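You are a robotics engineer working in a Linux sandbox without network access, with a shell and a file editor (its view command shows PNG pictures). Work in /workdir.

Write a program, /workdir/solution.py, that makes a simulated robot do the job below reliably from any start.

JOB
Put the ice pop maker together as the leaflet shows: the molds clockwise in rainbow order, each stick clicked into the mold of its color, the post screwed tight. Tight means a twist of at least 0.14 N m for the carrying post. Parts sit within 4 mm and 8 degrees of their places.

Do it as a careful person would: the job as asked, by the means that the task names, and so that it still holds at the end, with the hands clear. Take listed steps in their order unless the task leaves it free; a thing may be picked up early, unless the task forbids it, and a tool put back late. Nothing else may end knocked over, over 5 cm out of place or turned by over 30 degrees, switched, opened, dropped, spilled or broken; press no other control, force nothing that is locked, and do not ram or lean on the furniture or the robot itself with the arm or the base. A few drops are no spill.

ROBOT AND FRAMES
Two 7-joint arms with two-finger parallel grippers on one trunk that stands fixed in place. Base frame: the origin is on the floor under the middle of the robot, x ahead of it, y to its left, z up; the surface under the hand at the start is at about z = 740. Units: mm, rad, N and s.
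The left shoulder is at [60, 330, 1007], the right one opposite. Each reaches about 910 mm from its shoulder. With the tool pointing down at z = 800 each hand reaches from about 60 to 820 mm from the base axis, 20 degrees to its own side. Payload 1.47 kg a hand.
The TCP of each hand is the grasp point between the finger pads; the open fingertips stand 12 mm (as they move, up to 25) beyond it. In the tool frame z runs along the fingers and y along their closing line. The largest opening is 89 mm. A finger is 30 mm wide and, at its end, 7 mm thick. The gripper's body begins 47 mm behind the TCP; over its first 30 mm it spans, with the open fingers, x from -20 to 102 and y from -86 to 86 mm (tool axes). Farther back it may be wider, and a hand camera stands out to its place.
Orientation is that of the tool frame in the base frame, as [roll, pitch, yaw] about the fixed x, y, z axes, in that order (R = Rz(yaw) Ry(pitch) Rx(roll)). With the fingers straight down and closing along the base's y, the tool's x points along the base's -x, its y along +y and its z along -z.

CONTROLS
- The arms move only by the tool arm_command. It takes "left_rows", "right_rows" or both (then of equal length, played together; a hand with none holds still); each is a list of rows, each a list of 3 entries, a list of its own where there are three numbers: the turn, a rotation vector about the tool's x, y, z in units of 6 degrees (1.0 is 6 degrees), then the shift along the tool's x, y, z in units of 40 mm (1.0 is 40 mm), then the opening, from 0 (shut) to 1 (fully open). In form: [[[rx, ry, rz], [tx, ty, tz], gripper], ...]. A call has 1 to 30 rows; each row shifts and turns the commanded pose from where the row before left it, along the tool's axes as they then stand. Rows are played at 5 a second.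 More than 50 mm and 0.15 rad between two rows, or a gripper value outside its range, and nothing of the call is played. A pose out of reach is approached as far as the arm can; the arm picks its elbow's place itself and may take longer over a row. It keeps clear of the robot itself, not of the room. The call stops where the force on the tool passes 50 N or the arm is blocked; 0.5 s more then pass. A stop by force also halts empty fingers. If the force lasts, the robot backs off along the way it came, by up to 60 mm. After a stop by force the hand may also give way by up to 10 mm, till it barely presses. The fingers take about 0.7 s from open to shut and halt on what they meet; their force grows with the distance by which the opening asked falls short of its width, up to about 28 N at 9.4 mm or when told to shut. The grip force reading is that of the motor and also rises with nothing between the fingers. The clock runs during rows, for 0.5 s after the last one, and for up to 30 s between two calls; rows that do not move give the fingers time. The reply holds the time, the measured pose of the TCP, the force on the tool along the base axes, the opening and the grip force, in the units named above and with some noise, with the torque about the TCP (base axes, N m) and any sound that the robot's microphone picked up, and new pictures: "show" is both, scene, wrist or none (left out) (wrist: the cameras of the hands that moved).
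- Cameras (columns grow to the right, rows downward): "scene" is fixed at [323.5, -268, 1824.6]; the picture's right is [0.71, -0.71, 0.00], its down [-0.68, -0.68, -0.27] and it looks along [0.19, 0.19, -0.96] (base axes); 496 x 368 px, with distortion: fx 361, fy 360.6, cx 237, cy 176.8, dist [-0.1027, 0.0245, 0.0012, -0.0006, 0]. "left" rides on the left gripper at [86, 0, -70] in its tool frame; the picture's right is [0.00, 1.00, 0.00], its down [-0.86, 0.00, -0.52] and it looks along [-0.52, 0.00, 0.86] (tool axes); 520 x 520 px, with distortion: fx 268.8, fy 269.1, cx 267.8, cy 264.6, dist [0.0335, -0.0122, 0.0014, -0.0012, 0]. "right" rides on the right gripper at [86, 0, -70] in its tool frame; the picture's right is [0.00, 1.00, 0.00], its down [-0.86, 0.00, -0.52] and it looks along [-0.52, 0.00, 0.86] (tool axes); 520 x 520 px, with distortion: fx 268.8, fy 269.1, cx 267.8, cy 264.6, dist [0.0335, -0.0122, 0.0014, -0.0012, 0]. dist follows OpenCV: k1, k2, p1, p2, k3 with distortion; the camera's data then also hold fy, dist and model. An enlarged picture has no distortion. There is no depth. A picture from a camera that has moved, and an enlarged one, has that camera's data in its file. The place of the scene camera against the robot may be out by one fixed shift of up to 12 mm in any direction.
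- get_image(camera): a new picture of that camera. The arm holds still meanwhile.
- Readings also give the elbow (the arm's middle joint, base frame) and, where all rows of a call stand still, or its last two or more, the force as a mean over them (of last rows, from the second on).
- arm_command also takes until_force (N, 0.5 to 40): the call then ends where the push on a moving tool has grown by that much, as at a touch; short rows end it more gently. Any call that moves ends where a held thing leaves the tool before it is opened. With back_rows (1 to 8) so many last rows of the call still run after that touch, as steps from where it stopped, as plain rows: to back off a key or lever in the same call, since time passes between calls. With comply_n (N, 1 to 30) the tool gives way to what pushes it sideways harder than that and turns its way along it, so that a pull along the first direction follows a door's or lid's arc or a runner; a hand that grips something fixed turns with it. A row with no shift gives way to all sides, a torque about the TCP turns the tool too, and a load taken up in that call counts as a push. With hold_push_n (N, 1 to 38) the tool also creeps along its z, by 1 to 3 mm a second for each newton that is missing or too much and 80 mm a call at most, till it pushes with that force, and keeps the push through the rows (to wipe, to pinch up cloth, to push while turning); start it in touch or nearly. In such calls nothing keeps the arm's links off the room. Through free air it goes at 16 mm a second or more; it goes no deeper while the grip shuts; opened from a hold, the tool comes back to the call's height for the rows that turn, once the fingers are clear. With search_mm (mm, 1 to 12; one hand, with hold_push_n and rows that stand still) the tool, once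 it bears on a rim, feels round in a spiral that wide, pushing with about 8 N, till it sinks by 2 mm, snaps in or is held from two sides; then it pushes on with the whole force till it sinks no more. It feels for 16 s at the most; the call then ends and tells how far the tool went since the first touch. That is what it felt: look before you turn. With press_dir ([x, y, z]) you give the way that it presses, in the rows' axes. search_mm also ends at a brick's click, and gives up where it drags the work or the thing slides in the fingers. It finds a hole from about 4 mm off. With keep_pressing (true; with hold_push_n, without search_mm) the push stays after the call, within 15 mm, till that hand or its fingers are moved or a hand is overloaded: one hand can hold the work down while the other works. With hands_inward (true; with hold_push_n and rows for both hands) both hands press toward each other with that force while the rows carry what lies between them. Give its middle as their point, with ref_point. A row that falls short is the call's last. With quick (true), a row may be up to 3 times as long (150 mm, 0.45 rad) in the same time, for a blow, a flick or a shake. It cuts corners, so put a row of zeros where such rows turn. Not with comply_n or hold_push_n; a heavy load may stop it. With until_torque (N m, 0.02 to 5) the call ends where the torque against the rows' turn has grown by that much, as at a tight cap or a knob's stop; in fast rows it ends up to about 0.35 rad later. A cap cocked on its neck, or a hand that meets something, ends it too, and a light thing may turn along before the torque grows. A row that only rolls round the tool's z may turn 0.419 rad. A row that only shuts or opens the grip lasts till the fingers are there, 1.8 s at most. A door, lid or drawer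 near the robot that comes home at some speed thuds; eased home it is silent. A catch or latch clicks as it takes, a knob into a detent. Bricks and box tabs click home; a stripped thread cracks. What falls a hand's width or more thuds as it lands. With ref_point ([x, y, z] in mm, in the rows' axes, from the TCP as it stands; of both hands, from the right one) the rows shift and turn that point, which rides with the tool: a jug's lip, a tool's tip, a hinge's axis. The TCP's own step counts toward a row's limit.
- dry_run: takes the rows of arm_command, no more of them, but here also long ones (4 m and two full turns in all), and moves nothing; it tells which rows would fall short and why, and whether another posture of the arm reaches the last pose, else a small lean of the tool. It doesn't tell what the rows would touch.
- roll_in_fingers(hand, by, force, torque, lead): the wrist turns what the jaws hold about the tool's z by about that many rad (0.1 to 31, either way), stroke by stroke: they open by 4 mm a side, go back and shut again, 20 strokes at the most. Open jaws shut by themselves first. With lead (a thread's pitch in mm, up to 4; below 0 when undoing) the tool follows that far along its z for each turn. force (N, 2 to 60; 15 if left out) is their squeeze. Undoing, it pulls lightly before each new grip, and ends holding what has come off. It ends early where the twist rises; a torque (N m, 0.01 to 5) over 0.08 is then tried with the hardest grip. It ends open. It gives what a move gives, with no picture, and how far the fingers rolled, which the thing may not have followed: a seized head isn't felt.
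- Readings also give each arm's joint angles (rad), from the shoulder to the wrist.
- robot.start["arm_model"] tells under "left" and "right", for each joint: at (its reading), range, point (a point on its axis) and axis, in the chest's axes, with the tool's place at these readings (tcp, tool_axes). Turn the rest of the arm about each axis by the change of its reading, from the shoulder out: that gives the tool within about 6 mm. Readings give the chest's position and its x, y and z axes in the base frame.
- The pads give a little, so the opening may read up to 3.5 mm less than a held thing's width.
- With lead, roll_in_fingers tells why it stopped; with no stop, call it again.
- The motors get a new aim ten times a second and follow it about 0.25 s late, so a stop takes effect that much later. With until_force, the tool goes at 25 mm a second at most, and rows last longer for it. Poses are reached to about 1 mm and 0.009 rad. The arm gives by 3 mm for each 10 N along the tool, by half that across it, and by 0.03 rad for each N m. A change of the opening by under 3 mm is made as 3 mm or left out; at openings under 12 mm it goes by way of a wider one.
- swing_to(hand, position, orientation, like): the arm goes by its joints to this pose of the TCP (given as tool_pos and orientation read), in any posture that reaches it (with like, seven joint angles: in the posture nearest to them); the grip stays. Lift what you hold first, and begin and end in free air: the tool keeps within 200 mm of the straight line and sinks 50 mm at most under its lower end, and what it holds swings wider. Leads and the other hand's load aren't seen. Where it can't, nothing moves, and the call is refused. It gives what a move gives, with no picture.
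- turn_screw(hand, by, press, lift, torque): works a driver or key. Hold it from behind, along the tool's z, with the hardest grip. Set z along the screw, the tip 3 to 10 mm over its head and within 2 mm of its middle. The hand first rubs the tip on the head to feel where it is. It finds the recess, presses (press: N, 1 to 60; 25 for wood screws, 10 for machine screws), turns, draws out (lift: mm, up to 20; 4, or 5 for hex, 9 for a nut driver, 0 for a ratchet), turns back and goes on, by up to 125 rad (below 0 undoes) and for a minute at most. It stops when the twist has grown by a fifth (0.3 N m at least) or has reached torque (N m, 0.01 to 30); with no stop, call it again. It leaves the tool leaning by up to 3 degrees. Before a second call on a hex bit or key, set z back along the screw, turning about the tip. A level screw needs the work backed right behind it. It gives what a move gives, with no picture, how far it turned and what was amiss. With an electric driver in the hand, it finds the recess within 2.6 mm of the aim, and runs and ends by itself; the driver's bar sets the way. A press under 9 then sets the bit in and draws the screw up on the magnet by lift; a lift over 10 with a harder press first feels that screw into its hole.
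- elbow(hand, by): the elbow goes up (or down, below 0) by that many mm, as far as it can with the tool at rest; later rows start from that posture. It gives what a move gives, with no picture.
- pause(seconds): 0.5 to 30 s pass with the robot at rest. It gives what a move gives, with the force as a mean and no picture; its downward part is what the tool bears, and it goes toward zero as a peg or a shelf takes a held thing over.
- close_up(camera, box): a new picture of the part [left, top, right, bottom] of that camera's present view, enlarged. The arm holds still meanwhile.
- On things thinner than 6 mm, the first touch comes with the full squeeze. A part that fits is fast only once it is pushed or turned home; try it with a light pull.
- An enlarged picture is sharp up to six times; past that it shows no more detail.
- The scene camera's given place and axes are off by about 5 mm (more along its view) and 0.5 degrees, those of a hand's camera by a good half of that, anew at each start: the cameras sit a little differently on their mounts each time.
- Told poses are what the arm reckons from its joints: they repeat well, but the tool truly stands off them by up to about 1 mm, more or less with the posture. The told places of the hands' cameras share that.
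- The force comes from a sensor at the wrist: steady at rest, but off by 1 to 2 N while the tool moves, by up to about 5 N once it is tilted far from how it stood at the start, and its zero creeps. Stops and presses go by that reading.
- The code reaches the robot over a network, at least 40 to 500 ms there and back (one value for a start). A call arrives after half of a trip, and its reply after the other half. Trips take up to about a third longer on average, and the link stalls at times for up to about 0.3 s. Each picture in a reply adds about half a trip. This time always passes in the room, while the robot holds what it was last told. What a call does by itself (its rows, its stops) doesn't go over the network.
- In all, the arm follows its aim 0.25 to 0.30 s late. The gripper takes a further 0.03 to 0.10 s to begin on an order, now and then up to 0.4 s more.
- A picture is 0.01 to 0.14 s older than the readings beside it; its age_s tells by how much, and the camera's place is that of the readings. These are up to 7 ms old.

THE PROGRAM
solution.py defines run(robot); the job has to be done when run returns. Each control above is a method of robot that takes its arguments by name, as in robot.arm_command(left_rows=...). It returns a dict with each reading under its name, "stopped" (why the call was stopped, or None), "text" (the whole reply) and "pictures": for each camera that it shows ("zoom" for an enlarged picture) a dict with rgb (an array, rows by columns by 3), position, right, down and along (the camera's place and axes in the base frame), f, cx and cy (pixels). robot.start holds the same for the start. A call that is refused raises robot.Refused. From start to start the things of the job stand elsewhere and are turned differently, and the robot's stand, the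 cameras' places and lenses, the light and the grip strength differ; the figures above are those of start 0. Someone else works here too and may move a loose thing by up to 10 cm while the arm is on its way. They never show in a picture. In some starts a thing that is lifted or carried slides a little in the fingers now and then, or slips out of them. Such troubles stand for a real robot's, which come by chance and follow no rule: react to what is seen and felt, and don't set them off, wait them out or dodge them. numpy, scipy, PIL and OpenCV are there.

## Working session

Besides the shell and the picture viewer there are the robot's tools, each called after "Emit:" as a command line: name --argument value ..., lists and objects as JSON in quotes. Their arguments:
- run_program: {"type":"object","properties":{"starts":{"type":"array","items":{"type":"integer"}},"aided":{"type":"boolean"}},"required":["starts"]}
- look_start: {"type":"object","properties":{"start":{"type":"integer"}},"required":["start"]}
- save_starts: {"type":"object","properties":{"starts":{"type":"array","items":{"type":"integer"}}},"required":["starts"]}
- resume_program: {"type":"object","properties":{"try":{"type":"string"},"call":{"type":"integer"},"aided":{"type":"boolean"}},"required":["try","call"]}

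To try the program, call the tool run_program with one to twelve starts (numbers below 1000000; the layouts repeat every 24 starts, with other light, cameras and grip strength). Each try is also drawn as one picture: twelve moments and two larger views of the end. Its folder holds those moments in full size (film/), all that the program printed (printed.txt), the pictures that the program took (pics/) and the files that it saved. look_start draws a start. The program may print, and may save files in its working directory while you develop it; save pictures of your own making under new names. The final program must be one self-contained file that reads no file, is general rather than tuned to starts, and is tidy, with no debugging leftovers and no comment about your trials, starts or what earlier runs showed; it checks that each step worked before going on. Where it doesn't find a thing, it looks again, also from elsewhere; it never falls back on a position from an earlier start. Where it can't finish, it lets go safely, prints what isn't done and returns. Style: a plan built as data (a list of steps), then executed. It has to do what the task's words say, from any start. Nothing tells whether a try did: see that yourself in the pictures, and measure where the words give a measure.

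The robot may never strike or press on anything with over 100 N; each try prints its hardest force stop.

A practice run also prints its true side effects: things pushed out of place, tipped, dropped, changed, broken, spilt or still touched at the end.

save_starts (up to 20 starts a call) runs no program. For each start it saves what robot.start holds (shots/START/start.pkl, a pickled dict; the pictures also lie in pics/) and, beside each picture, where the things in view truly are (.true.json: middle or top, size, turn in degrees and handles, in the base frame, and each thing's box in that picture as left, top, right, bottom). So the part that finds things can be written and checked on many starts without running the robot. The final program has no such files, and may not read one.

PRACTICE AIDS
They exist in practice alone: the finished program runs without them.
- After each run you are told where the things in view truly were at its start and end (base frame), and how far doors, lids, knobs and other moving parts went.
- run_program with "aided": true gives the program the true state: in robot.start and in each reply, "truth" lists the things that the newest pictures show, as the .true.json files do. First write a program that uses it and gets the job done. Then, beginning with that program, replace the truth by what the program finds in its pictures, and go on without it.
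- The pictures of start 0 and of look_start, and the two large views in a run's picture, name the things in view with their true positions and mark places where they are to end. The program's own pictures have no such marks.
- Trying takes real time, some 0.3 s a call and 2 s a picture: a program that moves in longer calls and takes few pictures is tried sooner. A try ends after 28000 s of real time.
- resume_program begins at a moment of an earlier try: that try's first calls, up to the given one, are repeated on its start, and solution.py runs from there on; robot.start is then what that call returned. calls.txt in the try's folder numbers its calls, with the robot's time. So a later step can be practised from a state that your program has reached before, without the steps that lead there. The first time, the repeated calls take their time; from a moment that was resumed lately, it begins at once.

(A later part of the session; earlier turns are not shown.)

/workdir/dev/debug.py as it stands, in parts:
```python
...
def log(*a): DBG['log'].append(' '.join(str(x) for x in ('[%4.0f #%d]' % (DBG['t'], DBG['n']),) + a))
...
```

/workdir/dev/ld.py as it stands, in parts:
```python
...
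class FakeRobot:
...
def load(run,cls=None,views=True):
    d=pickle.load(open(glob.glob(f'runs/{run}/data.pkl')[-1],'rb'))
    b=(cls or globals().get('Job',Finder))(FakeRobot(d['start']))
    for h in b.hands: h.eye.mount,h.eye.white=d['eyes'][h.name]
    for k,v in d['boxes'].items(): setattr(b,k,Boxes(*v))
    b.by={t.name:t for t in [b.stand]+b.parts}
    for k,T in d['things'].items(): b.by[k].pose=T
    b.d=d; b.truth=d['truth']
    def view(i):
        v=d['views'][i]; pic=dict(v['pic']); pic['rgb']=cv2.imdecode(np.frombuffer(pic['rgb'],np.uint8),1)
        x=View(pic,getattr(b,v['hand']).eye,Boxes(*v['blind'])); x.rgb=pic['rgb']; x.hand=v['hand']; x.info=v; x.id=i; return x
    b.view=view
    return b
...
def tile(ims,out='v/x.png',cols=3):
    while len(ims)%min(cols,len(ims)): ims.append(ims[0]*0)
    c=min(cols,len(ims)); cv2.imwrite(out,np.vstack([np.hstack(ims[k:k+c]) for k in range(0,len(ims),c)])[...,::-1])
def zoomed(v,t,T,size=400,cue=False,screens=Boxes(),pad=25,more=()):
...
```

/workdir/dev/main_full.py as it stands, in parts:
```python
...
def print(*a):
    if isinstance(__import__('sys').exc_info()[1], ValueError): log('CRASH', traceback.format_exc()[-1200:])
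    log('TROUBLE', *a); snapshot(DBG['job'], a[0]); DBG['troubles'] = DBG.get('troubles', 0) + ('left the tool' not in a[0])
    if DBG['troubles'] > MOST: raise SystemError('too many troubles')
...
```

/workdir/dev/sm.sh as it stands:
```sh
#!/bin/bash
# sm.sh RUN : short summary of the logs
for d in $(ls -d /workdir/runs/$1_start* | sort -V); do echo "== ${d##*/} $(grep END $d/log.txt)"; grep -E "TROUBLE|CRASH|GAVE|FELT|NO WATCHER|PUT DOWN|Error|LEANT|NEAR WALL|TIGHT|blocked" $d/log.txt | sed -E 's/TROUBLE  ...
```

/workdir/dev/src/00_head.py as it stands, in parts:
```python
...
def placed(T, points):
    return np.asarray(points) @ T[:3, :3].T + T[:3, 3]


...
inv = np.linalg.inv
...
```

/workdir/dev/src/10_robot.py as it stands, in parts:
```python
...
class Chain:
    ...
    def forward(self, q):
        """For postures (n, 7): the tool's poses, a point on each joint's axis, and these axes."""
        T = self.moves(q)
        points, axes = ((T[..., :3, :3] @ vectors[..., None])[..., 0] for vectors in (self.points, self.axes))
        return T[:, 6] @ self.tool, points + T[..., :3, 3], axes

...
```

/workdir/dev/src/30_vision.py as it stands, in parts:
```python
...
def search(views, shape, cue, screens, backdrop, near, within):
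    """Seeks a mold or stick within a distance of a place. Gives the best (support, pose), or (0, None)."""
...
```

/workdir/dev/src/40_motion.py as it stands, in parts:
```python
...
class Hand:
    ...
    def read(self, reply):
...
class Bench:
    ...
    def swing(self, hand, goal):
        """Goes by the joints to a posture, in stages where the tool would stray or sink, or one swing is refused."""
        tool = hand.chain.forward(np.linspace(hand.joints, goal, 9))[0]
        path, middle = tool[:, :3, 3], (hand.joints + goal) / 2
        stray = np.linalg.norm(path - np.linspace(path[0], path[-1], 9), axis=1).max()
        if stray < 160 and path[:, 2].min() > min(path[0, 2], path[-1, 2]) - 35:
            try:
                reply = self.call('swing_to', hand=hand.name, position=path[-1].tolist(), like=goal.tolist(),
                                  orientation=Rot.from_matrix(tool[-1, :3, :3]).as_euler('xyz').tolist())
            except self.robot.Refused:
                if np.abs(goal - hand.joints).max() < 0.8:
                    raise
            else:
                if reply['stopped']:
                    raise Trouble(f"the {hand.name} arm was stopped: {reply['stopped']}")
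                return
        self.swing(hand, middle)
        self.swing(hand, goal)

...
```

Emit:
run_program --starts '[29,31,32,34,35,37,38,41]' --aided true

```text
start 29: the program ran to its end; ended at 1217 s after 613 calls; force stops 0; side effects: none; picture: runs/028_start29/film.png
truly, at the start (base frame, mm): ice pop stand middle [652.0, 63.0, 757.0], turned -95.0 degrees; red mold middle [638.0, 307.0, 789.0], turned 119.0 degrees; orange mold middle [686.0, 202.0, 789.0], turned 109.0 degrees; yellow mold middle [716.0, 388.0, 789.0], turned -169.0 degrees; green mold middle [640.0, 496.0, 752.0], turned 3.0 degrees; blue mold middle [818.0, 153.0, 752.0], turned -136.0 degrees; red stick middle [565.0, -208.0, 758.0], turned 57.0 degrees; orange stick middle [689.0, -102.0, 765.0], turned -31.0 degrees; yellow stick middle [638.0, -203.0, 803.0], turned -90.0 degrees; green stick middle [659.0, -345.0, 762.0], turned -73.0 degrees; blue stick middle [779.0, -228.0, 765.0], turned 0.0 degrees; carrying post middle [839.0, 399.0, 754.0], turned 4.0 degrees; stick board middle [688.0, -203.0, 774.0], turned -90.0 degrees
truly, at the end (base frame, mm): ice pop stand middle [531.0, 48.0, 757.0], turned -95.0 degrees; red mold middle [590.0, 42.0, 788.0], turned 85.0 degrees; orange mold middle [546.0, -10.0, 788.0], turned 13.0 degrees; yellow mold middle [482.0, 17.0, 788.0], turned -59.0 degrees; green mold middle [487.0, 88.0, 788.0], turned -131.0 degrees; blue mold middle [555.0, 103.0, 788.0], turned -23.0 degrees; red stick middle [590.0, 42.0, 823.0], turned 86.0 degrees; orange stick middle [546.0, -10.0, 823.0], turned 13.0 degrees; yellow stick middle [482.0, 17.0, 823.0], turned 120.0 degrees; green stick middle [487.0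, 88.0, 823.0], turned -131.0 degrees; blue stick middle [555.0, 103.0, 823.0], turned 159.0 degrees; carrying post middle [531.0, 48.0, 834.0], turned 172.0 degrees

start 31: the program ran to its end; ended at 1303 s after 611 calls; force stops 0; side effects: none; picture: runs/028_start31/film.png
truly, at the start (base frame, mm): ice pop stand middle [509.0, 2.0, 757.0], turned 117.0 degrees; red mold middle [745.0, 320.0, 759.0], turned -99.0 degrees; orange mold middle [433.0, 190.0, 752.0], turned 127.0 degrees; yellow mold middle [421.0, 406.0, 752.0], turned 76.0 degrees; green mold middle [573.0, 451.0, 761.0], turned 92.0 degrees; blue mold middle [677.0, 197.0, 789.0], turned -142.0 degrees; red stick middle [464.0, -214.0, 760.0], turned -127.0 degrees; orange stick middle [586.0, -306.0, 785.0], turned -89.0 degrees; yellow stick middle [451.0, -285.0, 760.0], turned -156.0 degrees; green stick middle [597.0, -170.0, 765.0], turned -176.0 degrees; blue stick middle [715.0, -242.0, 760.0], turned 151.0 degrees; carrying post middle [627.0, 361.0, 759.0], turned -21.0 degrees; mold board middle [588.0, 257.0, 750.0], turned -90.0 degrees; stick board middle [588.0, -253.0, 774.0], turned -90.0 degrees
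truly, at the end (base frame, mm): ice pop stand middle [510.0, 3.0, 757.0], turned 88.0 degrees; red mold middle [558.0, -33.0, 788.0], turned -127.0 degrees; orange mold middle [491.0, -52.0, 788.0], turned 160.0 degrees; yellow mold middle [452.0, 4.0, 788.0], turned 88.0 degrees; green mold middle [494.0, 61.0, 788.0], turned 17.0 degrees; blue mold middle [558.0, 36.0, 788.0], turned -56.0 degrees; red stick middle [558.0, -33.0, 823.0], turned 53.0 degrees; orange stick middle [491.0, -52.0, 823.0], turned -19.0 degrees; yellow stick middle [452.0, 4.0, 823.0], turned -92.0 degrees; green stick middle [494.0, 61.0, 823.0], turned -164.0 degrees; blue stick middle [558.0, 36.0, 823.0], turned 124.0 degrees; carrying post middle [510.0, 3.0, 834.0], turned -97.0 degrees; stick board middle [588.0, -253.0, 774.0], turned -90.0 degrees; mold board middle [588.0, 257.0, 750.0], turned -90.0 degrees

start 32: the program ran to its end; ended at 1552 s after 765 calls; force stops 0; side effects: none; picture: runs/028_start32/film.png
truly, at the start (base frame, mm): ice pop stand middle [635.0, -8.0, 757.0], turned -92.0 degrees; red mold middle [668.0, 154.0, 789.0], turned -154.0 degrees; orange mold middle [530.0, 135.0, 752.0], turned -90.0 degrees; yellow mold middle [740.0, 169.0, 789.0], turned -25.0 degrees; green mold middle [540.0, 246.0, 752.0], turned -104.0 degrees; blue mold middle [824.0, 407.0, 761.0], turned -57.0 degrees; red stick middle [596.0, -389.0, 764.0], turned 17.0 degrees; orange stick middle [804.0, -224.0, 761.0], turned -25.0 degrees; yellow stick middle [599.0, -269.0, 765.0], turned -19.0 degrees; green stick middle [689.0, -194.0, 765.0], turned -7.0 degrees; blue stick middle [782.0, -333.0, 765.0], turned 157.0 degrees; carrying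 post middle [774.0, 264.0, 759.0], turned 34.0 degrees; stick board middle [690.0, -257.0, 774.0], turned -85.0 degrees
truly, at the end (base frame, mm): ice pop stand middle [470.0, -113.0, 757.0], turned -92.0 degrees; red mold middle [529.0, -116.0, 788.0], turned -92.0 degrees; orange mold middle [486.0, -169.0, 788.0], turned 15.0 degrees; yellow mold middle [422.0, -146.0, 788.0], turned -56.0 degrees; green mold middle [424.0, -76.0, 788.0], turned -128.0 degrees; blue mold middle [491.0, -58.0, 788.0], turned -20.0 degrees; red stick middle [529.0, -116.0, 823.0], turned 89.0 degrees; orange stick middle [486.0, -169.0, 823.0], turned 16.0 degrees; yellow stick middle [422.0, -146.0, 823.0], turned -56.0 degrees; green stick middle [424.0, -76.0, 823.0], turned -129.0 degrees; blue stick middle [491.0, -58.0, 823.0], turned 160.0 degrees; carrying post middle [470.0, -113.0, 834.0], turned -118.0 degrees

start 34: the program ran to its end; ended at 1104 s after 607 calls; force stops 0; side effects: none; picture: runs/028_start34/film.png
truly, at the start (base frame, mm): ice pop stand middle [645.0, 10.0, 757.0], turned -5.0 degrees; red mold middle [658.0, 187.0, 789.0], turned 85.0 degrees; orange mold middle [478.0, 171.0, 752.0], turned 102.0 degrees; yellow mold middle [564.0, 306.0, 789.0], turned -124.0 degrees; green mold middle [714.0, 188.0, 789.0], turned 66.0 degrees; blue mold middle [714.0, 266.0, 789.0], turned 53.0 degrees; red stick middle [539.0, -353.0, 765.0], turned 163.0 degrees; orange stick middle [529.0, -141.0, 757.0], turned -123.0 degrees; yellow stick middle [505.0, -246.0, 757.0], turned 125.0 degrees; green stick middle [765.0, -322.0, 765.0], turned -6.0 degrees; blue stick middle [628.0, -365.0, 765.0], turned 168.0 degrees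; carrying post middle [582.0, 241.0, 758.0], turned 167.0 degrees; mold board middle [639.0, 266.0, 750.0], turned -91.0 degrees; stick board middle [638.0, -253.0, 774.0], turned -90.0 degrees
truly, at the end (base frame, mm): ice pop stand middle [530.0, 26.0, 757.0], turned -5.0 degrees; red mold middle [588.0, 40.0, 788.0], turned 103.0 degrees; orange mold middle [561.0, -24.0, 788.0], turned -149.0 degrees; yellow mold middle [491.0, -19.0, 788.0], turned -41.0 degrees; green mold middle [476.0, 48.0, 788.0], turned 67.0 degrees; blue mold middle [535.0, 86.0, 788.0], turned 175.0 degrees; red stick middle [588.0, 40.0, 823.0], turned 104.0 degrees; orange stick middle [561.0, -24.0, 823.0], turned 31.0 degrees; yellow stick middle [491.0, -19.0, 823.0], turned -39.0 degrees; green stick middle [476.0, 48.0, 823.0], turned -112.0 degrees; blue stick middle [534.0, 86.0, 824.0], turned 175.0 degrees; carrying post middle [530.0, 26.0, 834.0], turned -62.0 degrees

start 35: the program ran to its end; ended at 1126 s after 618 calls; force stops 0; side effects: none; picture: runs/028_start35/film.png
truly, at the start (base frame, mm): ice pop stand middle [538.0, 52.0, 757.0], turned -168.0 degrees; red mold middle [749.0, 105.0, 761.0], turned -74.0 degrees; orange mold middle [488.0, 196.0, 761.0], turned -162.0 degrees; yellow mold middle [571.0, 487.0, 752.0], turned 9.0 degrees; green mold middle [713.0, 322.0, 789.0], turned 137.0 degrees; blue mold middle [602.0, 325.0, 789.0], turned -106.0 degrees; red stick middle [516.0, -223.0, 765.0], turned -156.0 degrees; orange stick middle [757.0, -322.0, 760.0], turned 18.0 degrees; yellow stick middle [500.0, -310.0, 760.0], turned -10.0 degrees; green stick middle [520.0, -114.0, 763.0], turned -157.0 degrees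; blue stick middle [638.0, -194.0, 765.0], turned -155.0 degrees; carrying post middle [536.0, 331.0, 759.0], turned 158.0 degrees; mold board middle [638.0, 307.0, 750.0], turned -90.0 degrees; stick board middle [638.0, -203.0, 774.0], turned -90.0 degrees
truly, at the end (base frame, mm): ice pop stand middle [510.0, 61.0, 757.0], turned 163.0 degrees; red mold middle [559.0, 27.0, 788.0], turned -125.0 degrees; orange mold middle [494.0, 5.0, 788.0], turned 163.0 degrees; yellow mold middle [452.0, 59.0, 788.0], turned 91.0 degrees; green mold middle [491.0, 116.0, 788.0], turned -161.0 degrees; blue mold middle [558.0, 96.0, 788.0], turned 127.0 degrees; red stick middle [559.0, 27.0, 823.0], turned -125.0 degrees; orange stick middle [494.0, 5.0, 823.0], turned -17.0 degrees; yellow stick middle [452.0, 59.0, 823.0], turned -89.0 degrees; green stick middle [491.0, 116.0, 823.0], turned -162.0 degrees; blue stick middle [558.0, 96.0, 823.0], turned 127.0 degrees; carrying post middle [510.0, 61.0, 834.0], turned 34.0 degrees

start 37: the program ran to its end; ended at 1244 s after 604 calls; force stops 0; side effects: none; picture: runs/028_start37/film.png
truly, at the start (base frame, mm): ice pop stand middle [635.0, -87.0, 757.0], turned 168.0 degrees; red mold middle [520.0, 188.0, 763.0], turned -130.0 degrees; orange mold middle [646.0, 258.0, 789.0], turned 133.0 degrees; yellow mold middle [795.0, 41.0, 780.0], turned 57.0 degrees; green mold middle [695.0, 68.0, 789.0], turned 84.0 degrees; blue mold middle [731.0, 176.0, 789.0], turned -56.0 degrees; red stick middle [556.0, -433.0, 757.0], turned -150.0 degrees; orange stick middle [571.0, -242.0, 757.0], turned -153.0 degrees; yellow stick middle [569.0, -318.0, 760.0], turned -49.0 degrees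; green stick middle [700.0, -312.0, 765.0], turned -20.0 degrees; blue stick middle [643.0, -498.0, 760.0], turned -48.0 degrees; carrying post middle [592.0, 255.0, 756.0], turned -31.0 degrees; mold board middle [690.0, 164.0, 750.0], turned -94.0 degrees; stick board middle [688.0, -353.0, 774.0], turned -90.0 degrees
truly, at the end (base frame, mm): ice pop stand middle [492.0, -41.0, 757.0], turned 166.0 degrees; red mold middle [543.0, -71.0, 788.0], turned 58.0 degrees; orange mold middle [479.0, -98.0, 788.0], turned 166.0 degrees; yellow mold middle [434.0, -46.0, 788.0], turned 94.0 degrees; green mold middle [470.0, 13.0, 788.0], turned 22.0 degrees; blue mold middle [537.0, -2.0, 788.0], turned 131.0 degrees; red stick middle [543.0, -71.0, 823.0], turned 59.0 degrees; orange stick middle [479.0, -98.0, 823.0], turned -14.0 degrees; yellow stick middle [434.0, -46.0, 823.0], turned -85.0 degrees; green stick middle [470.0, 13.0, 823.0], turned -157.0 degrees; blue stick middle [537.0, -2.0, 823.0], turned 131.0 degrees; carrying post middle [492.0, -41.0, 834.0], turned -71.0 degrees

start 38: the program ran to its end; ended at 51 s after 29 calls; force stops 0; side effects: none; picture: runs/028_start38/film.png
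truly, at the start (base frame, mm): ice pop stand middle [685.0, -29.0, 757.0], turned -180.0 degrees; red mold middle [687.0, 230.0, 789.0], turned 135.0 degrees; orange mold middle [594.0, 227.0, 789.0], turned 89.0 degrees; yellow mold middle [825.0, 173.0, 752.0], turned -114.0 degrees; green mold middle [831.0, 255.0, 752.0], turned -91.0 degrees; blue mold middle [679.0, 308.0, 789.0], turned -127.0 degrees; red stick middle [551.0, -331.0, 757.0], turned 165.0 degrees; orange stick middle [661.0, -460.0, 757.0], turned 69.0 degrees; yellow stick middle [546.0, -408.0, 757.0], turned 43.0 degrees; green stick middle [710.0, -268.0, 801.0], turned -88.0 degrees; blue stick middle [768.0, -445.0, 760.0], turned -48.0 degrees; carrying post middle [565.0, 289.0, 759.0], turned -120.0 degrees; stick board middle [688.0, -303.0, 774.0], turned -90.0 degrees
truly, at the end (base frame, mm): ice pop stand middle [685.0, -29.0, 757.0], turned -180.0 degrees; red mold middle [687.0, 230.0, 789.0], turned 135.0 degrees; orange mold middle [594.0, 227.0, 789.0], turned 89.0 degrees; yellow mold middle [825.0, 173.0, 752.0], turned -114.0 degrees; green mold middle [831.0, 255.0, 752.0], turned -91.0 degrees; blue mold middle [679.0, 308.0, 789.0], turned -127.0 degrees; red stick middle [551.0, -331.0, 757.0], turned 165.0 degrees; orange stick middle [661.0, -460.0, 757.0], turned 69.0 degrees; yellow stick middle [546.0, -408.0, 757.0], turned 43.0 degrees; green stick middle [710.0, -268.0, 801.0], turned -88.0 degrees; blue stick middle [768.0, -445.0, 760.0], turned -48.0 degrees; carrying post middle [565.0, 289.0, 759.0], turned -120.0 degrees

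start 41: the program ran to its end; ended at 955 s after 516 calls; force stops 0; side effects: none; picture: runs/028_start41/film.png
truly, at the start (base frame, mm): ice pop stand middle [660.0, -114.0, 757.0], turned -82.0 degrees; red mold middle [727.0, 107.0, 789.0], turned -145.0 degrees; orange mold middle [594.0, 113.0, 789.0], turned 49.0 degrees; yellow mold middle [619.0, 196.0, 789.0], turned 9.0 degrees; green mold middle [628.0, 252.0, 789.0], turned -173.0 degrees; blue mold middle [689.0, 311.0, 761.0], turned -76.0 degrees; red stick middle [588.0, -421.0, 803.0], turned -90.0 degrees; orange stick middle [766.0, -398.0, 760.0], turned 11.0 degrees; yellow stick middle [508.0, -323.0, 757.0], turned 87.0 degrees; green stick middle [588.0, -285.0, 803.0], turned -90.0 degrees; blue stick middle [713.0, -483.0, 757.0], turned -32.0 degrees; carrying post middle [748.0, 180.0, 758.0], turned -62.0 degrees; mold board middle [642.0, 134.0, 750.0], turned -86.0 degrees; stick board middle [638.0, -353.0, 774.0], turned -90.0 degrees
truly, at the end (base frame, mm): ice pop stand middle [489.0, -84.0, 757.0], turned -54.0 degrees; red mold middle [536.0, -49.0, 788.0], turned 126.0 degrees; orange mold middle [536.0, -118.0, 788.0], turned -126.0 degrees; yellow mold middle [470.0, -139.0, 788.0], turned -18.0 degrees; green mold middle [431.0, -83.0, 788.0], turned -90.0 degrees; blue mold middle [471.0, -27.0, 788.0], turned -162.0 degrees; red stick middle [536.0, -49.0, 823.0], turned -54.0 degrees; orange stick middle [536.0, -118.0, 823.0], turned 53.0 degrees; yellow stick middle [470.0, -139.0, 823.0], turned -17.0 degrees; green stick middle [431.0, -83.0, 823.0], turned 90.0 degrees; blue stick middle [471.0, -27.0, 823.0], turned -162.0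 degrees; carrying post middle [489.0, -84.0, 834.0], turned 140.0 degrees; stick board middle [638.0, -353.0, 774.0], turned -90.0 degrees
```

```bash
cd /workdir; dev/sm.sh 028 150 | cut -c1-150 | head -90; grep -c "heard: snap" runs/028_start*/log.txt | tr '\n' ' '; head -8 runs/028_start38/log.txt | cut -c1-200
```

```text
== 028_start29 [1217 #613] END 11 cpu 168 MB 318
[ 196 #86] PUT DOWN post
[ 211 #91] post: the post could not be set in from that hold
[ 272 #125] PUT DOWN post
[ 287 #130] post: the post could not be set in from that hold
== 028_start31 [1303 #611] END 11 cpu 163 MB 294
[ 488 #181] orange mold: the orange mold is not where it was
== 028_start32 [1552 #765] END 11 cpu 185 MB 344
[ 212 #86] PUT DOWN post
[ 225 #91] post: the post could not be set in from that hold
[ 261 #109] PUT DOWN post
[ 272 #113] post: the post could not be set in from that hold
[ 356 #158] PUT DOWN post
[ 368 #162] post: the post could not be set in from that hold
[ 424 #193] PUT DOWN post
[ 441 #200] post: the post could not be set in from that hold
== 028_start34 [1104 #607] END 11 cpu 165 MB 340
[ 205 #101] PUT DOWN post
[ 221 #107] post: the post could not be set in from that hold
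[ 257 #130] post: there is no clear way for the right hand
[ 260 #131] PUT DOWN post
== 028_start35 [1126 #618] END 11 cpu 161 MB 285
[ 140 #61] post: the left hand touched something on its way
[1068 #579] stopped arm_command stopped in row 4 (right hand): the arm was blocked; the commanded pose is now the measured one
[1072 #584] blue stick: the blue stick did not click
== 028_start37 [1244 #604] END 11 cpu 160 MB 304
[ 213 #92] post: the stand is not where it was
[ 977 #465] green stick: there is no clear way for the left hand
== 028_start38 [  51 #29] END 0 cpu 22 MB 218
[   4 #1] TROUBLE find the things: there is no clear way for the right hand
[  15 #5] TROUBLE find the things: there is no clear way for the right hand
[  22 #9] TROUBLE find the things: there is no clear way for the right hand
[  28 #13] TROUBLE find the things: there is no clear way for the right hand
[  34 #17] TROUBLE find the things: there is no clear way for the right hand
[  40 #21] TROUBLE find the things: there is no clear way for the right hand
[  51 #29] TROUBLE not done: screw the post tight
[  51 #29] TROUBLE not done: put the red mold in its pocket
[  51 #29] TROUBLE not done: put the orange mold in its pocket
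[  51 #29] TROUBLE not done: put the yellow mold in its pocket
[  51 #29] TROUBLE not done: put the green mold in its pocket
[  51 #29] TROUBLE not done: put the blue mold in its pocket
[  51 #29] TROUBLE not done: click the red stick into its mold
[  51 #29] TROUBLE not done: click the orange stick into its mold
[  51 #29] TROUBLE not done: click the yellow stick into its mold
[  51 #29] GAVE UP
== 028_start41 [ 955 #516] END 11 cpu 145 MB 292
runs/028_start29/log.txt:5 runs/028_start31/log.txt:5 runs/028_start32/log.txt:5 runs/028_start34/log.txt:4 runs/028_start35/log.txt:5 runs/028_start37/log.txt:5 runs/028_start38/log.txt:0 runs/028_start41/log.txt:5 [   4 #1] TROUBLE find the things: there is no clear way for the right hand
[  15 #5] TROUBLE find the things: there is no clear way for the right hand
[  22 #9] TROUBLE find the things: there is no clear way for the right hand
[  28 #13] TROUBLE find the things: there is no clear way for the right hand
[  34 #17] TROUBLE find the things: there is no clear way for the right hand
[  40 #21] TROUBLE find the things: there is no clear way for the right hand
[  51 #29] TROUBLE not done: screw the post tight
[  51 #29] TROUBLE not done: put the red mold in its pocket
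```

```bash
cd /workdir && echo 34; grep -E "#(5[7-9][0-9]|60[0-9])\]" runs/028_start34/log.txt | cut -c1-165 | head -22; echo 35; grep -E "#(5[6-9][0-9]|60[0-9]|61[0-2])\]" runs/028_start35/log.txt | cut -c1-165 | head -24; grep -h -E "heard" runs/02[4578]*/log.txt | sed -E 's/.* ([0-9.-]+) *\]$/\1/' | sort -n | awk '{a[NR]=$1} END {print NR, a[1], a[int(NR/4)], a[int(NR/2)], a[int(NR*0.9)], a[NR]}'
```

```text
34
[1054 #573] grip left [171, 172] gap 18.7 score  0.54 moved [-0.2  0.1 -0.6] [-0.4 -0.1 -0.1] err [ 0.8 -0.8  0.1] tilt 28/28
[1066 #580] stand True [174, 175] [-0.1 -0.   0. ] [0. 0. 0.] err [-0.1 -0.4  0. ] tilt 0/0
[1066 #580] grip left [174, 175] gap 18.7 score  0.48 moved [ 0.1  1.4 -0.9] [ 0.8 -0.   0.1] err [-0.2 -2.1 -1.6] tilt 1/0
[1066 #580] mold at [ 0.6  0.5 -0. ] [ 0.   0.  -0.1] err [-0.4 -0.2 -0. ] tilt 0/0
[1075 #583] stopped arm_command stopped in row 8 (left hand): touch
[1075 #583] lowered 4.0 [0.4 0.  0. ]
[1092 #600] stand True [178, 179] [-0.1  0.4  0. ] [ 0.   0.  -0.1] err [ 0.3 -0.2  0. ] tilt 0/0
[1092 #600] seat blue stick True [178, 179] 0.76 [-1.   0.2  1.3] [-0.5 -0.1  0.4] err [ 1.4 -1.5 -1.5] tilt 0/0
[1096 #603] stand True [180] [-0.  0.  0.] [0. 0. 0.] err [ 0.3 -0.2  0. ] tilt 0/0
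[1101 #606] stand True [181] [1.2 1.4 0. ] [0.  0.  0.3] err [ 1.9 -1.   0. ] tilt 0/0
[1101 #606] seat post True [180, 181] 0.59 [-0.6 -0.6 -0.3] [ 0.2 -0.1  0. ] err [ 1.9 -1.   0. ] tilt 0/0
[1101 #606] seat red stick True [180, 181] 0.71 [-1.3 -0.9 -0.5] [ 0.1 -0.1  0.6] err [ 1.3 -1.5 -0.5] tilt 0/0
[1101 #606] seat orange stick True [180, 181] 0.71 [ 0.2 -0.5 -0.9] [0.1 0.7 1.3] err [ 1.6 -1.4 -0.5] tilt 0/0
[1101 #606] seat yellow stick True [180, 181] 0.58 [ 1.5  1.2 -1.6] [-0.9  0.5 -0.4] err [ 2.4 -0.7 -0.5] tilt 0/0
[1101 #606] seat green stick True [180, 181] 0.74 [-1.2  1.4 -1.3] [-0.1  0.8 -0.1] err [ 1.5 -0.2 -0.5] tilt 0/0
[1101 #606] seat blue stick True [180, 181] 0.78 [-1.8  1.1  1. ] [-0.8 -0.4 -0.3] err [ 2.8 -2.2 -1.5] tilt 0/0
[1104 #607] END 11 cpu 165 MB 340
35
[1039 #562] grip right [166, 167] gap 19.1 score  0.73 moved [ 0.1  0.3 -1.8] [-0.5  0.   0.1] err [0.  0.7 0.3] tilt 94/94
[1050 #569] stand True [169, 170] [-0.3  1.1  0. ] [0.  0.  0.3] err [-0.2 -0.1  0. ] tilt 0/0
[1050 #569] grip right [169, 170] gap 19.1 score  0.65 moved [ 0.1  2.1 -1.3] [ 2.  -0.1  0. ] err [-1.8 -2.2 -1.6] tilt 2/0
[1050 #569] mold at [-0.3  1.1  0. ] [-0.  -0.  -0.1] err [0.7 0.2 0. ] tilt 0/0
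[1058 #572] stopped arm_command stopped in row 9 (right hand): touch
[1058 #572] lowered 3.6 [-0.6 -0.3  0.6]
[1068 #579] stopped arm_command stopped in row 4 (right hand): the arm was blocked; the commanded pose is now the measured one
[1072 #584] TROUBLE click the blue stick into its mold: the blue stick did not click
[1082 #590] stand True [173] [-0.5 -1.   0. ] [ 0.  0. -0.] err [-0.7 -0.1  0. ] tilt 0/0
[1093 #597] stand True [175, 176] [0.  1.1 0. ] [0.  0.  0.1] err [ 0.1 -0.7  0. ] tilt 0/0
[1093 #597] grip right [175, 176] gap 20.2 score  0.69 moved [ 0.1 -0.7  4.6] [-0.4 -0.1 -0.6] err [-0.2 -1.4 -1.3] tilt 0/2
[1093 #597] mold at [-0.4  1.3  0. ] [-0.  -0.  -0.1] err [ 0.1 -0.2  0. ] tilt 0/0
[1101 #600] stopped arm_command stopped in row 11 (right hand): touch
[1101 #600] lowered 0.6 [-0.4 -0.8  1. ]
[1106 #604] heard: snap [-4.5 -5.  22. ]
[1111 #610] stand True [177, 178] [-0.4  0.4  0. ] [ 0.   0.  -0.1] err [ 0.7 -0.6  0. ] tilt 0/0
[1111 #610] seat blue stick True [177, 178] 0.82 [ 0.2 -0.1  0.4] [-0.6 -0.5  0.4] err [-0.1 -0.2 -0.5] tilt 0/0
100 0.5 16.2 21.9 27.5 30.8
```

```bash
cd /workdir && cat > dev/t8.py <<'EOF'
exec(open('dev/ld.py').read())
b=load('028_start34'); tr={t[0]:t for t in b.d['trace']}
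z0=None
for n in range(582,599):
    p=b.left.chain.forward(tr[n][3])[0][0][:3,3]; print(n,tr[n][2][:8],p,end=' | ')
print()
for i in range(174,180):
    v=b.d['views'][i]; print(i,v['call'],v['hand'],v['tool'][:3,3],[(v['truth'][k]['centre'],v['truth'][k]['tilt']) for k in ('blue stick','blue mold') if k in v['truth']])
st=b.by['blue stick']
ims=[zoomed(b.view(i),st,b.d['views'][i+1]['things']['blue stick'] if i==175 else b.d['views'][176 if i==174 else i]['things']['blue stick'] ,330,pad=30) for i in (174,175,176,177,178,179)]
T=b.d['views'][175]['things']['blue stick']
ims[0]=zoomed(b.view(174),st,T,330); ims[1]=zoomed(b.view(175),st,T,330)
tile(ims,cols=3)
EOF
python3 dev/t8.py
```

```text
582 arm_comm [535.6  85.7 875.6] | 583 arm_comm [535.3  85.8 868.9] | 584 arm_comm [536.1  85.7 869.3] | 585 arm_comm [536.3  85.7 868.3] | 586 arm_comm [537.5  83.7 868.1] | 587 arm_comm [537.5  83.6 867.7] | 588 arm_comm [537.   84.1 864.2] | 589 arm_comm [537.9  84.9 864.1] | 590 arm_comm [536.9  83.9 863.4] | 591 arm_comm [537.7  84.9 863. ] | 592 arm_comm [537.4  84.9 864.7] | 593 close_up [537.4  84.9 864.7] | 594 close_up [537.4  84.9 864.7] | 595 arm_comm [536.8  84.1 863.3] | 596 arm_comm [537.   84.8 864. ] | 597 arm_comm [530.9  90.1 910.8] | 598 arm_comm [531.2  89.9 911.2] | 
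174 579 left [534.4  84.  929.6] [([535.0, 85.0, 888.0], 0), ([536.0, 85.0, 788.0], 0)]
175 580 right [533.9 -29.7 976.7] [([535.0, 85.0, 888.0], 0), ([536.0, 85.0, 788.0], 0)]
176 593 left [536.6  84.8 864.6] [([537.0, 89.0, 827.0], 5), ([536.0, 86.0, 788.0], 1)]
177 594 right [533.4 -30.3 977.1] [([537.0, 89.0, 827.0], 5), ([536.0, 86.0, 788.0], 1)]
178 599 left [531.2  89.7 911.5] [([534.0, 86.0, 824.0], 0), ([535.0, 86.0, 788.0], 0)]
179 600 right [533.9 -30.1 976.7] [([534.0, 86.0, 824.0], 0), ([535.0, 86.0, 788.0], 0)]
```

View /workdir/v/x.png

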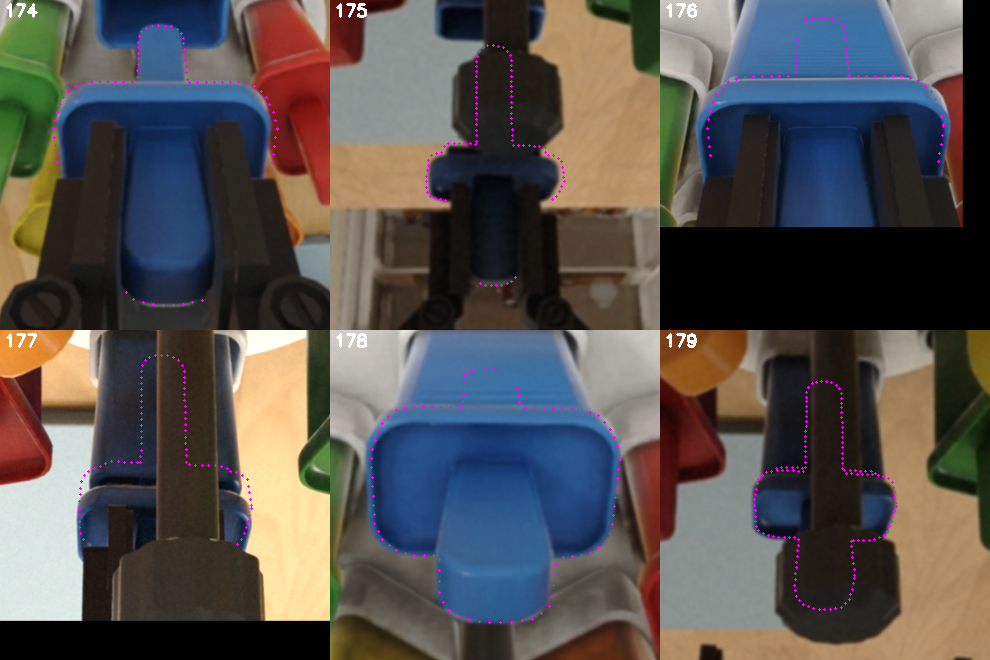

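```bash
cd /workdir; for d in runs/0{15,16,18,19,24,25,27,28}_*; do n=$(grep -c "heard: snap" $d/log.txt); [ $n != 5 ] && echo "$d snaps $n $(grep END $d/log.txt | cut -c1-24)"; done
cat > dev/ev7.py <<'EOF'
exec(open('dev/ld.py').read())
import re
rows=[]
for p in sorted(sum((glob.glob(f'runs/{r}_*/log.txt') for r in sys.argv[1:]),[])):
    r=p.split('/')[1]; d=pickle.load(open(p.replace('log.txt','data.pkl'),'rb')); L=open(p).read().split('\n')
    for k,l in enumerate(L):
        if 'mold at' in l and 'lowered' in ''.join(L[k+1:k+3]):
            ids=eval(re.search(r'grip \w+ (\[.*?\])',L[k-1]).group(1)); v=d['views'][ids[-1]]; th=d['views'][ids[0]]
            name=min([n for n in th['things'] if 'stick' in n and th['things'][n] is not None],key=lambda n:np.linalg.norm(th['things'][n][:3,3]-th['tool'][:3,3]))
            Mo=th['things'][name.replace('stick','mold')]; c=placed(inv(Mo),v['pic']['position'])
            num=lambda s:np.array([float(x) for x in re.search(r'err \[(.*?)\]',s).group(1).split()])
            try: e=(num(L[k-1])-num(l))@Mo[:3,:3]
            except Exception: e=np.full(3,np.nan)
            low=float(re.search(r'lowered (\S+)',''.join(L[k+1:k+3])).group(1))
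            rows.append((abs(np.degrees(np.arctan2(c[0],c[1]))) if len(ids)>1 else -1,np.degrees(np.arctan2(c[2]-90,np.hypot(*c[:2]))),float(re.search(r'score +(\S+)',L[k-1]).group(1)),*e,low,r,name[:3]))
A=np.array([x[:7] for x in rows],float)
for lo,hi in ((-2,0),(0,70),(70,110),(110,150),(150,181)):
    s=A[(A[:,0]>=lo)&(A[:,0]<hi)]
    if len(s): print('azimuth',lo,hi,'n',len(s),'elev %.0f score %.2f'%(s[:,1].mean(),s[:,2].mean()),'mean',np.nanmean(s[:,3:6],0),'sd',np.nanstd(s[:,3:6],0),'max',np.nanmax(np.abs(s[:,3:6]),0),'lowered %.1f sd %.1f'%(s[:,6].mean(),s[:,6].std()))
for x in rows:
    if x[6]>3.4 or np.abs(x[3:5]).max()>1.9: print(np.array(x[:7],float),x[7:])
EOF
python3 dev/ev7.py 024 025 027 028
```

```text
runs/016_start8 snaps 0 [ 895 #452] END 4 cpu 16
runs/016_start9 snaps 4 [1300 #666] END 11 cpu 1
runs/019_start20 snaps 4 [1486 #637] END 11 cpu 1
runs/028_start34 snaps 4 [1104 #607] END 11 cpu 1
runs/028_start38 snaps 0 [  51 #29] END 0 cpu 22 
azimuth -2 0 n 1 elev 55 score 0.62 mean [ 1.  -0.   1.6] sd [0. 0. 0.] max [1.  0.  1.6] lowered 4.3 sd 0.0
azimuth 0 70 n 46 elev 25 score 0.69 mean [ 0.  -0.5  0.1] sd [0.6 0.8 0.9] max [1.6 3.4 3. ] lowered 1.8 sd 1.0
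azimuth 70 110 n 8 elev 25 score 0.68 mean [-0.  -0.2  0.7] sd [0.5 0.4 0.5] max [0.7 0.7 1.5] lowered 2.3 sd 0.7
azimuth 110 150 n 27 elev 28 score 0.68 mean [-0.  -0.1  0.6] sd [0.5 0.5 0.4] max [1.1 0.9 1.4] lowered 2.1 sd 1.1
azimuth 150 181 n 19 elev 33 score 0.66 mean [-0.1 -0.3  0.4] sd [0.4 0.5 0.8] max [0.9 1.9 1.6] lowered 2.0 sd 1.0
[30.1 25.   0.6 -1.6 -1.4 -1.5  4.6] ('025_start4', 'ora')
[-1.  55.5  0.6  1.  -0.   1.6  4.3] ('027_start2', 'yel')
[135.9  24.5   0.7  -0.5   0.9   1.3   7.2] ('027_start4', 'gre')
[41.1 24.8  0.7  1.3 -1.6 -2.1  4.1] ('028_start34', 'yel')
[22.9 24.8  0.6 -0.3 -2.  -0.7  0.5] ('028_start34', 'gre')
[175.3  25.2   0.5   0.4  -1.9  -1.6   4. ] ('028_start34', 'blu')
[ 8.3 24.9  0.7  0.4 -3.4 -1.6  3.6] ('028_start35', 'blu')
```

```bash
cd /workdir && wc -l dev/src/* && cat dev/build.sh && cat dev/ed.py
```

```text
  143 dev/src/00_head.py
  123 dev/src/10_robot.py
   74 dev/src/20_shapes.py
  414 dev/src/30_vision.py
  266 dev/src/40_motion.py
  221 dev/src/50_finding.py
  286 dev/src/60_grips.py
  377 dev/src/70_job.py
   48 dev/src/80_plan.py
 1952 total
#!/bin/bash
# build.sh final | build.sh <extra files...>
cd /workdir
if [ "$1" = final ]; then cat dev/src/*.py > solution.py; else cat dev/src/*.py dev/debug.py "$@" > solution.py; fi
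python3 -c "import runpy; runpy.run_path(\"solution.py\")[\"run\"]" && wc -l solution.py
def sub(path, old, new, count=1):
    s = open(path).read()
    assert s.count(old) >= 1, (path, old[:70])
    assert count != 1 or s.count(old) == 1, ('many', path, old[:70])
    open(path, 'w').write(s.replace(old, new))
def method(path, name, new):
    """Replace a whole method (4-space indented def) by new text."""
    import re
    s = open(path).read()
    m = re.search(r'^    def %s\(.*?(?=^    def |^    @|^\S|\Z)' % name, s, re.S | re.M)
    assert m, name
    tail = m.group(0)[len(m.group(0).rstrip('\n')):]
    open(path, 'w').write(s[:m.start()] + (new.strip('\n') + tail if new else '') + s[m.end():])
def function(path, name, new):
    import re
    s = open(path).read()
    m = re.search(r'^def %s\(.*?(?=^\S|\Z)' % name, s, re.S | re.M)
    assert m, name
    tail = m.group(0)[len(m.group(0).rstrip('\n')):]
    open(path, 'w').write(s[:m.start()] + (new.strip('\n') + tail if new else '') + s[m.end():])
H, R, S, V, M, F, G, J, P = ['/workdir/dev/src/%s.py' % n for n in ('00_head', '10_robot', '20_shapes', '30_vision', '40_motion', '50_finding', '60_grips', '70_job', '80_plan')]
```

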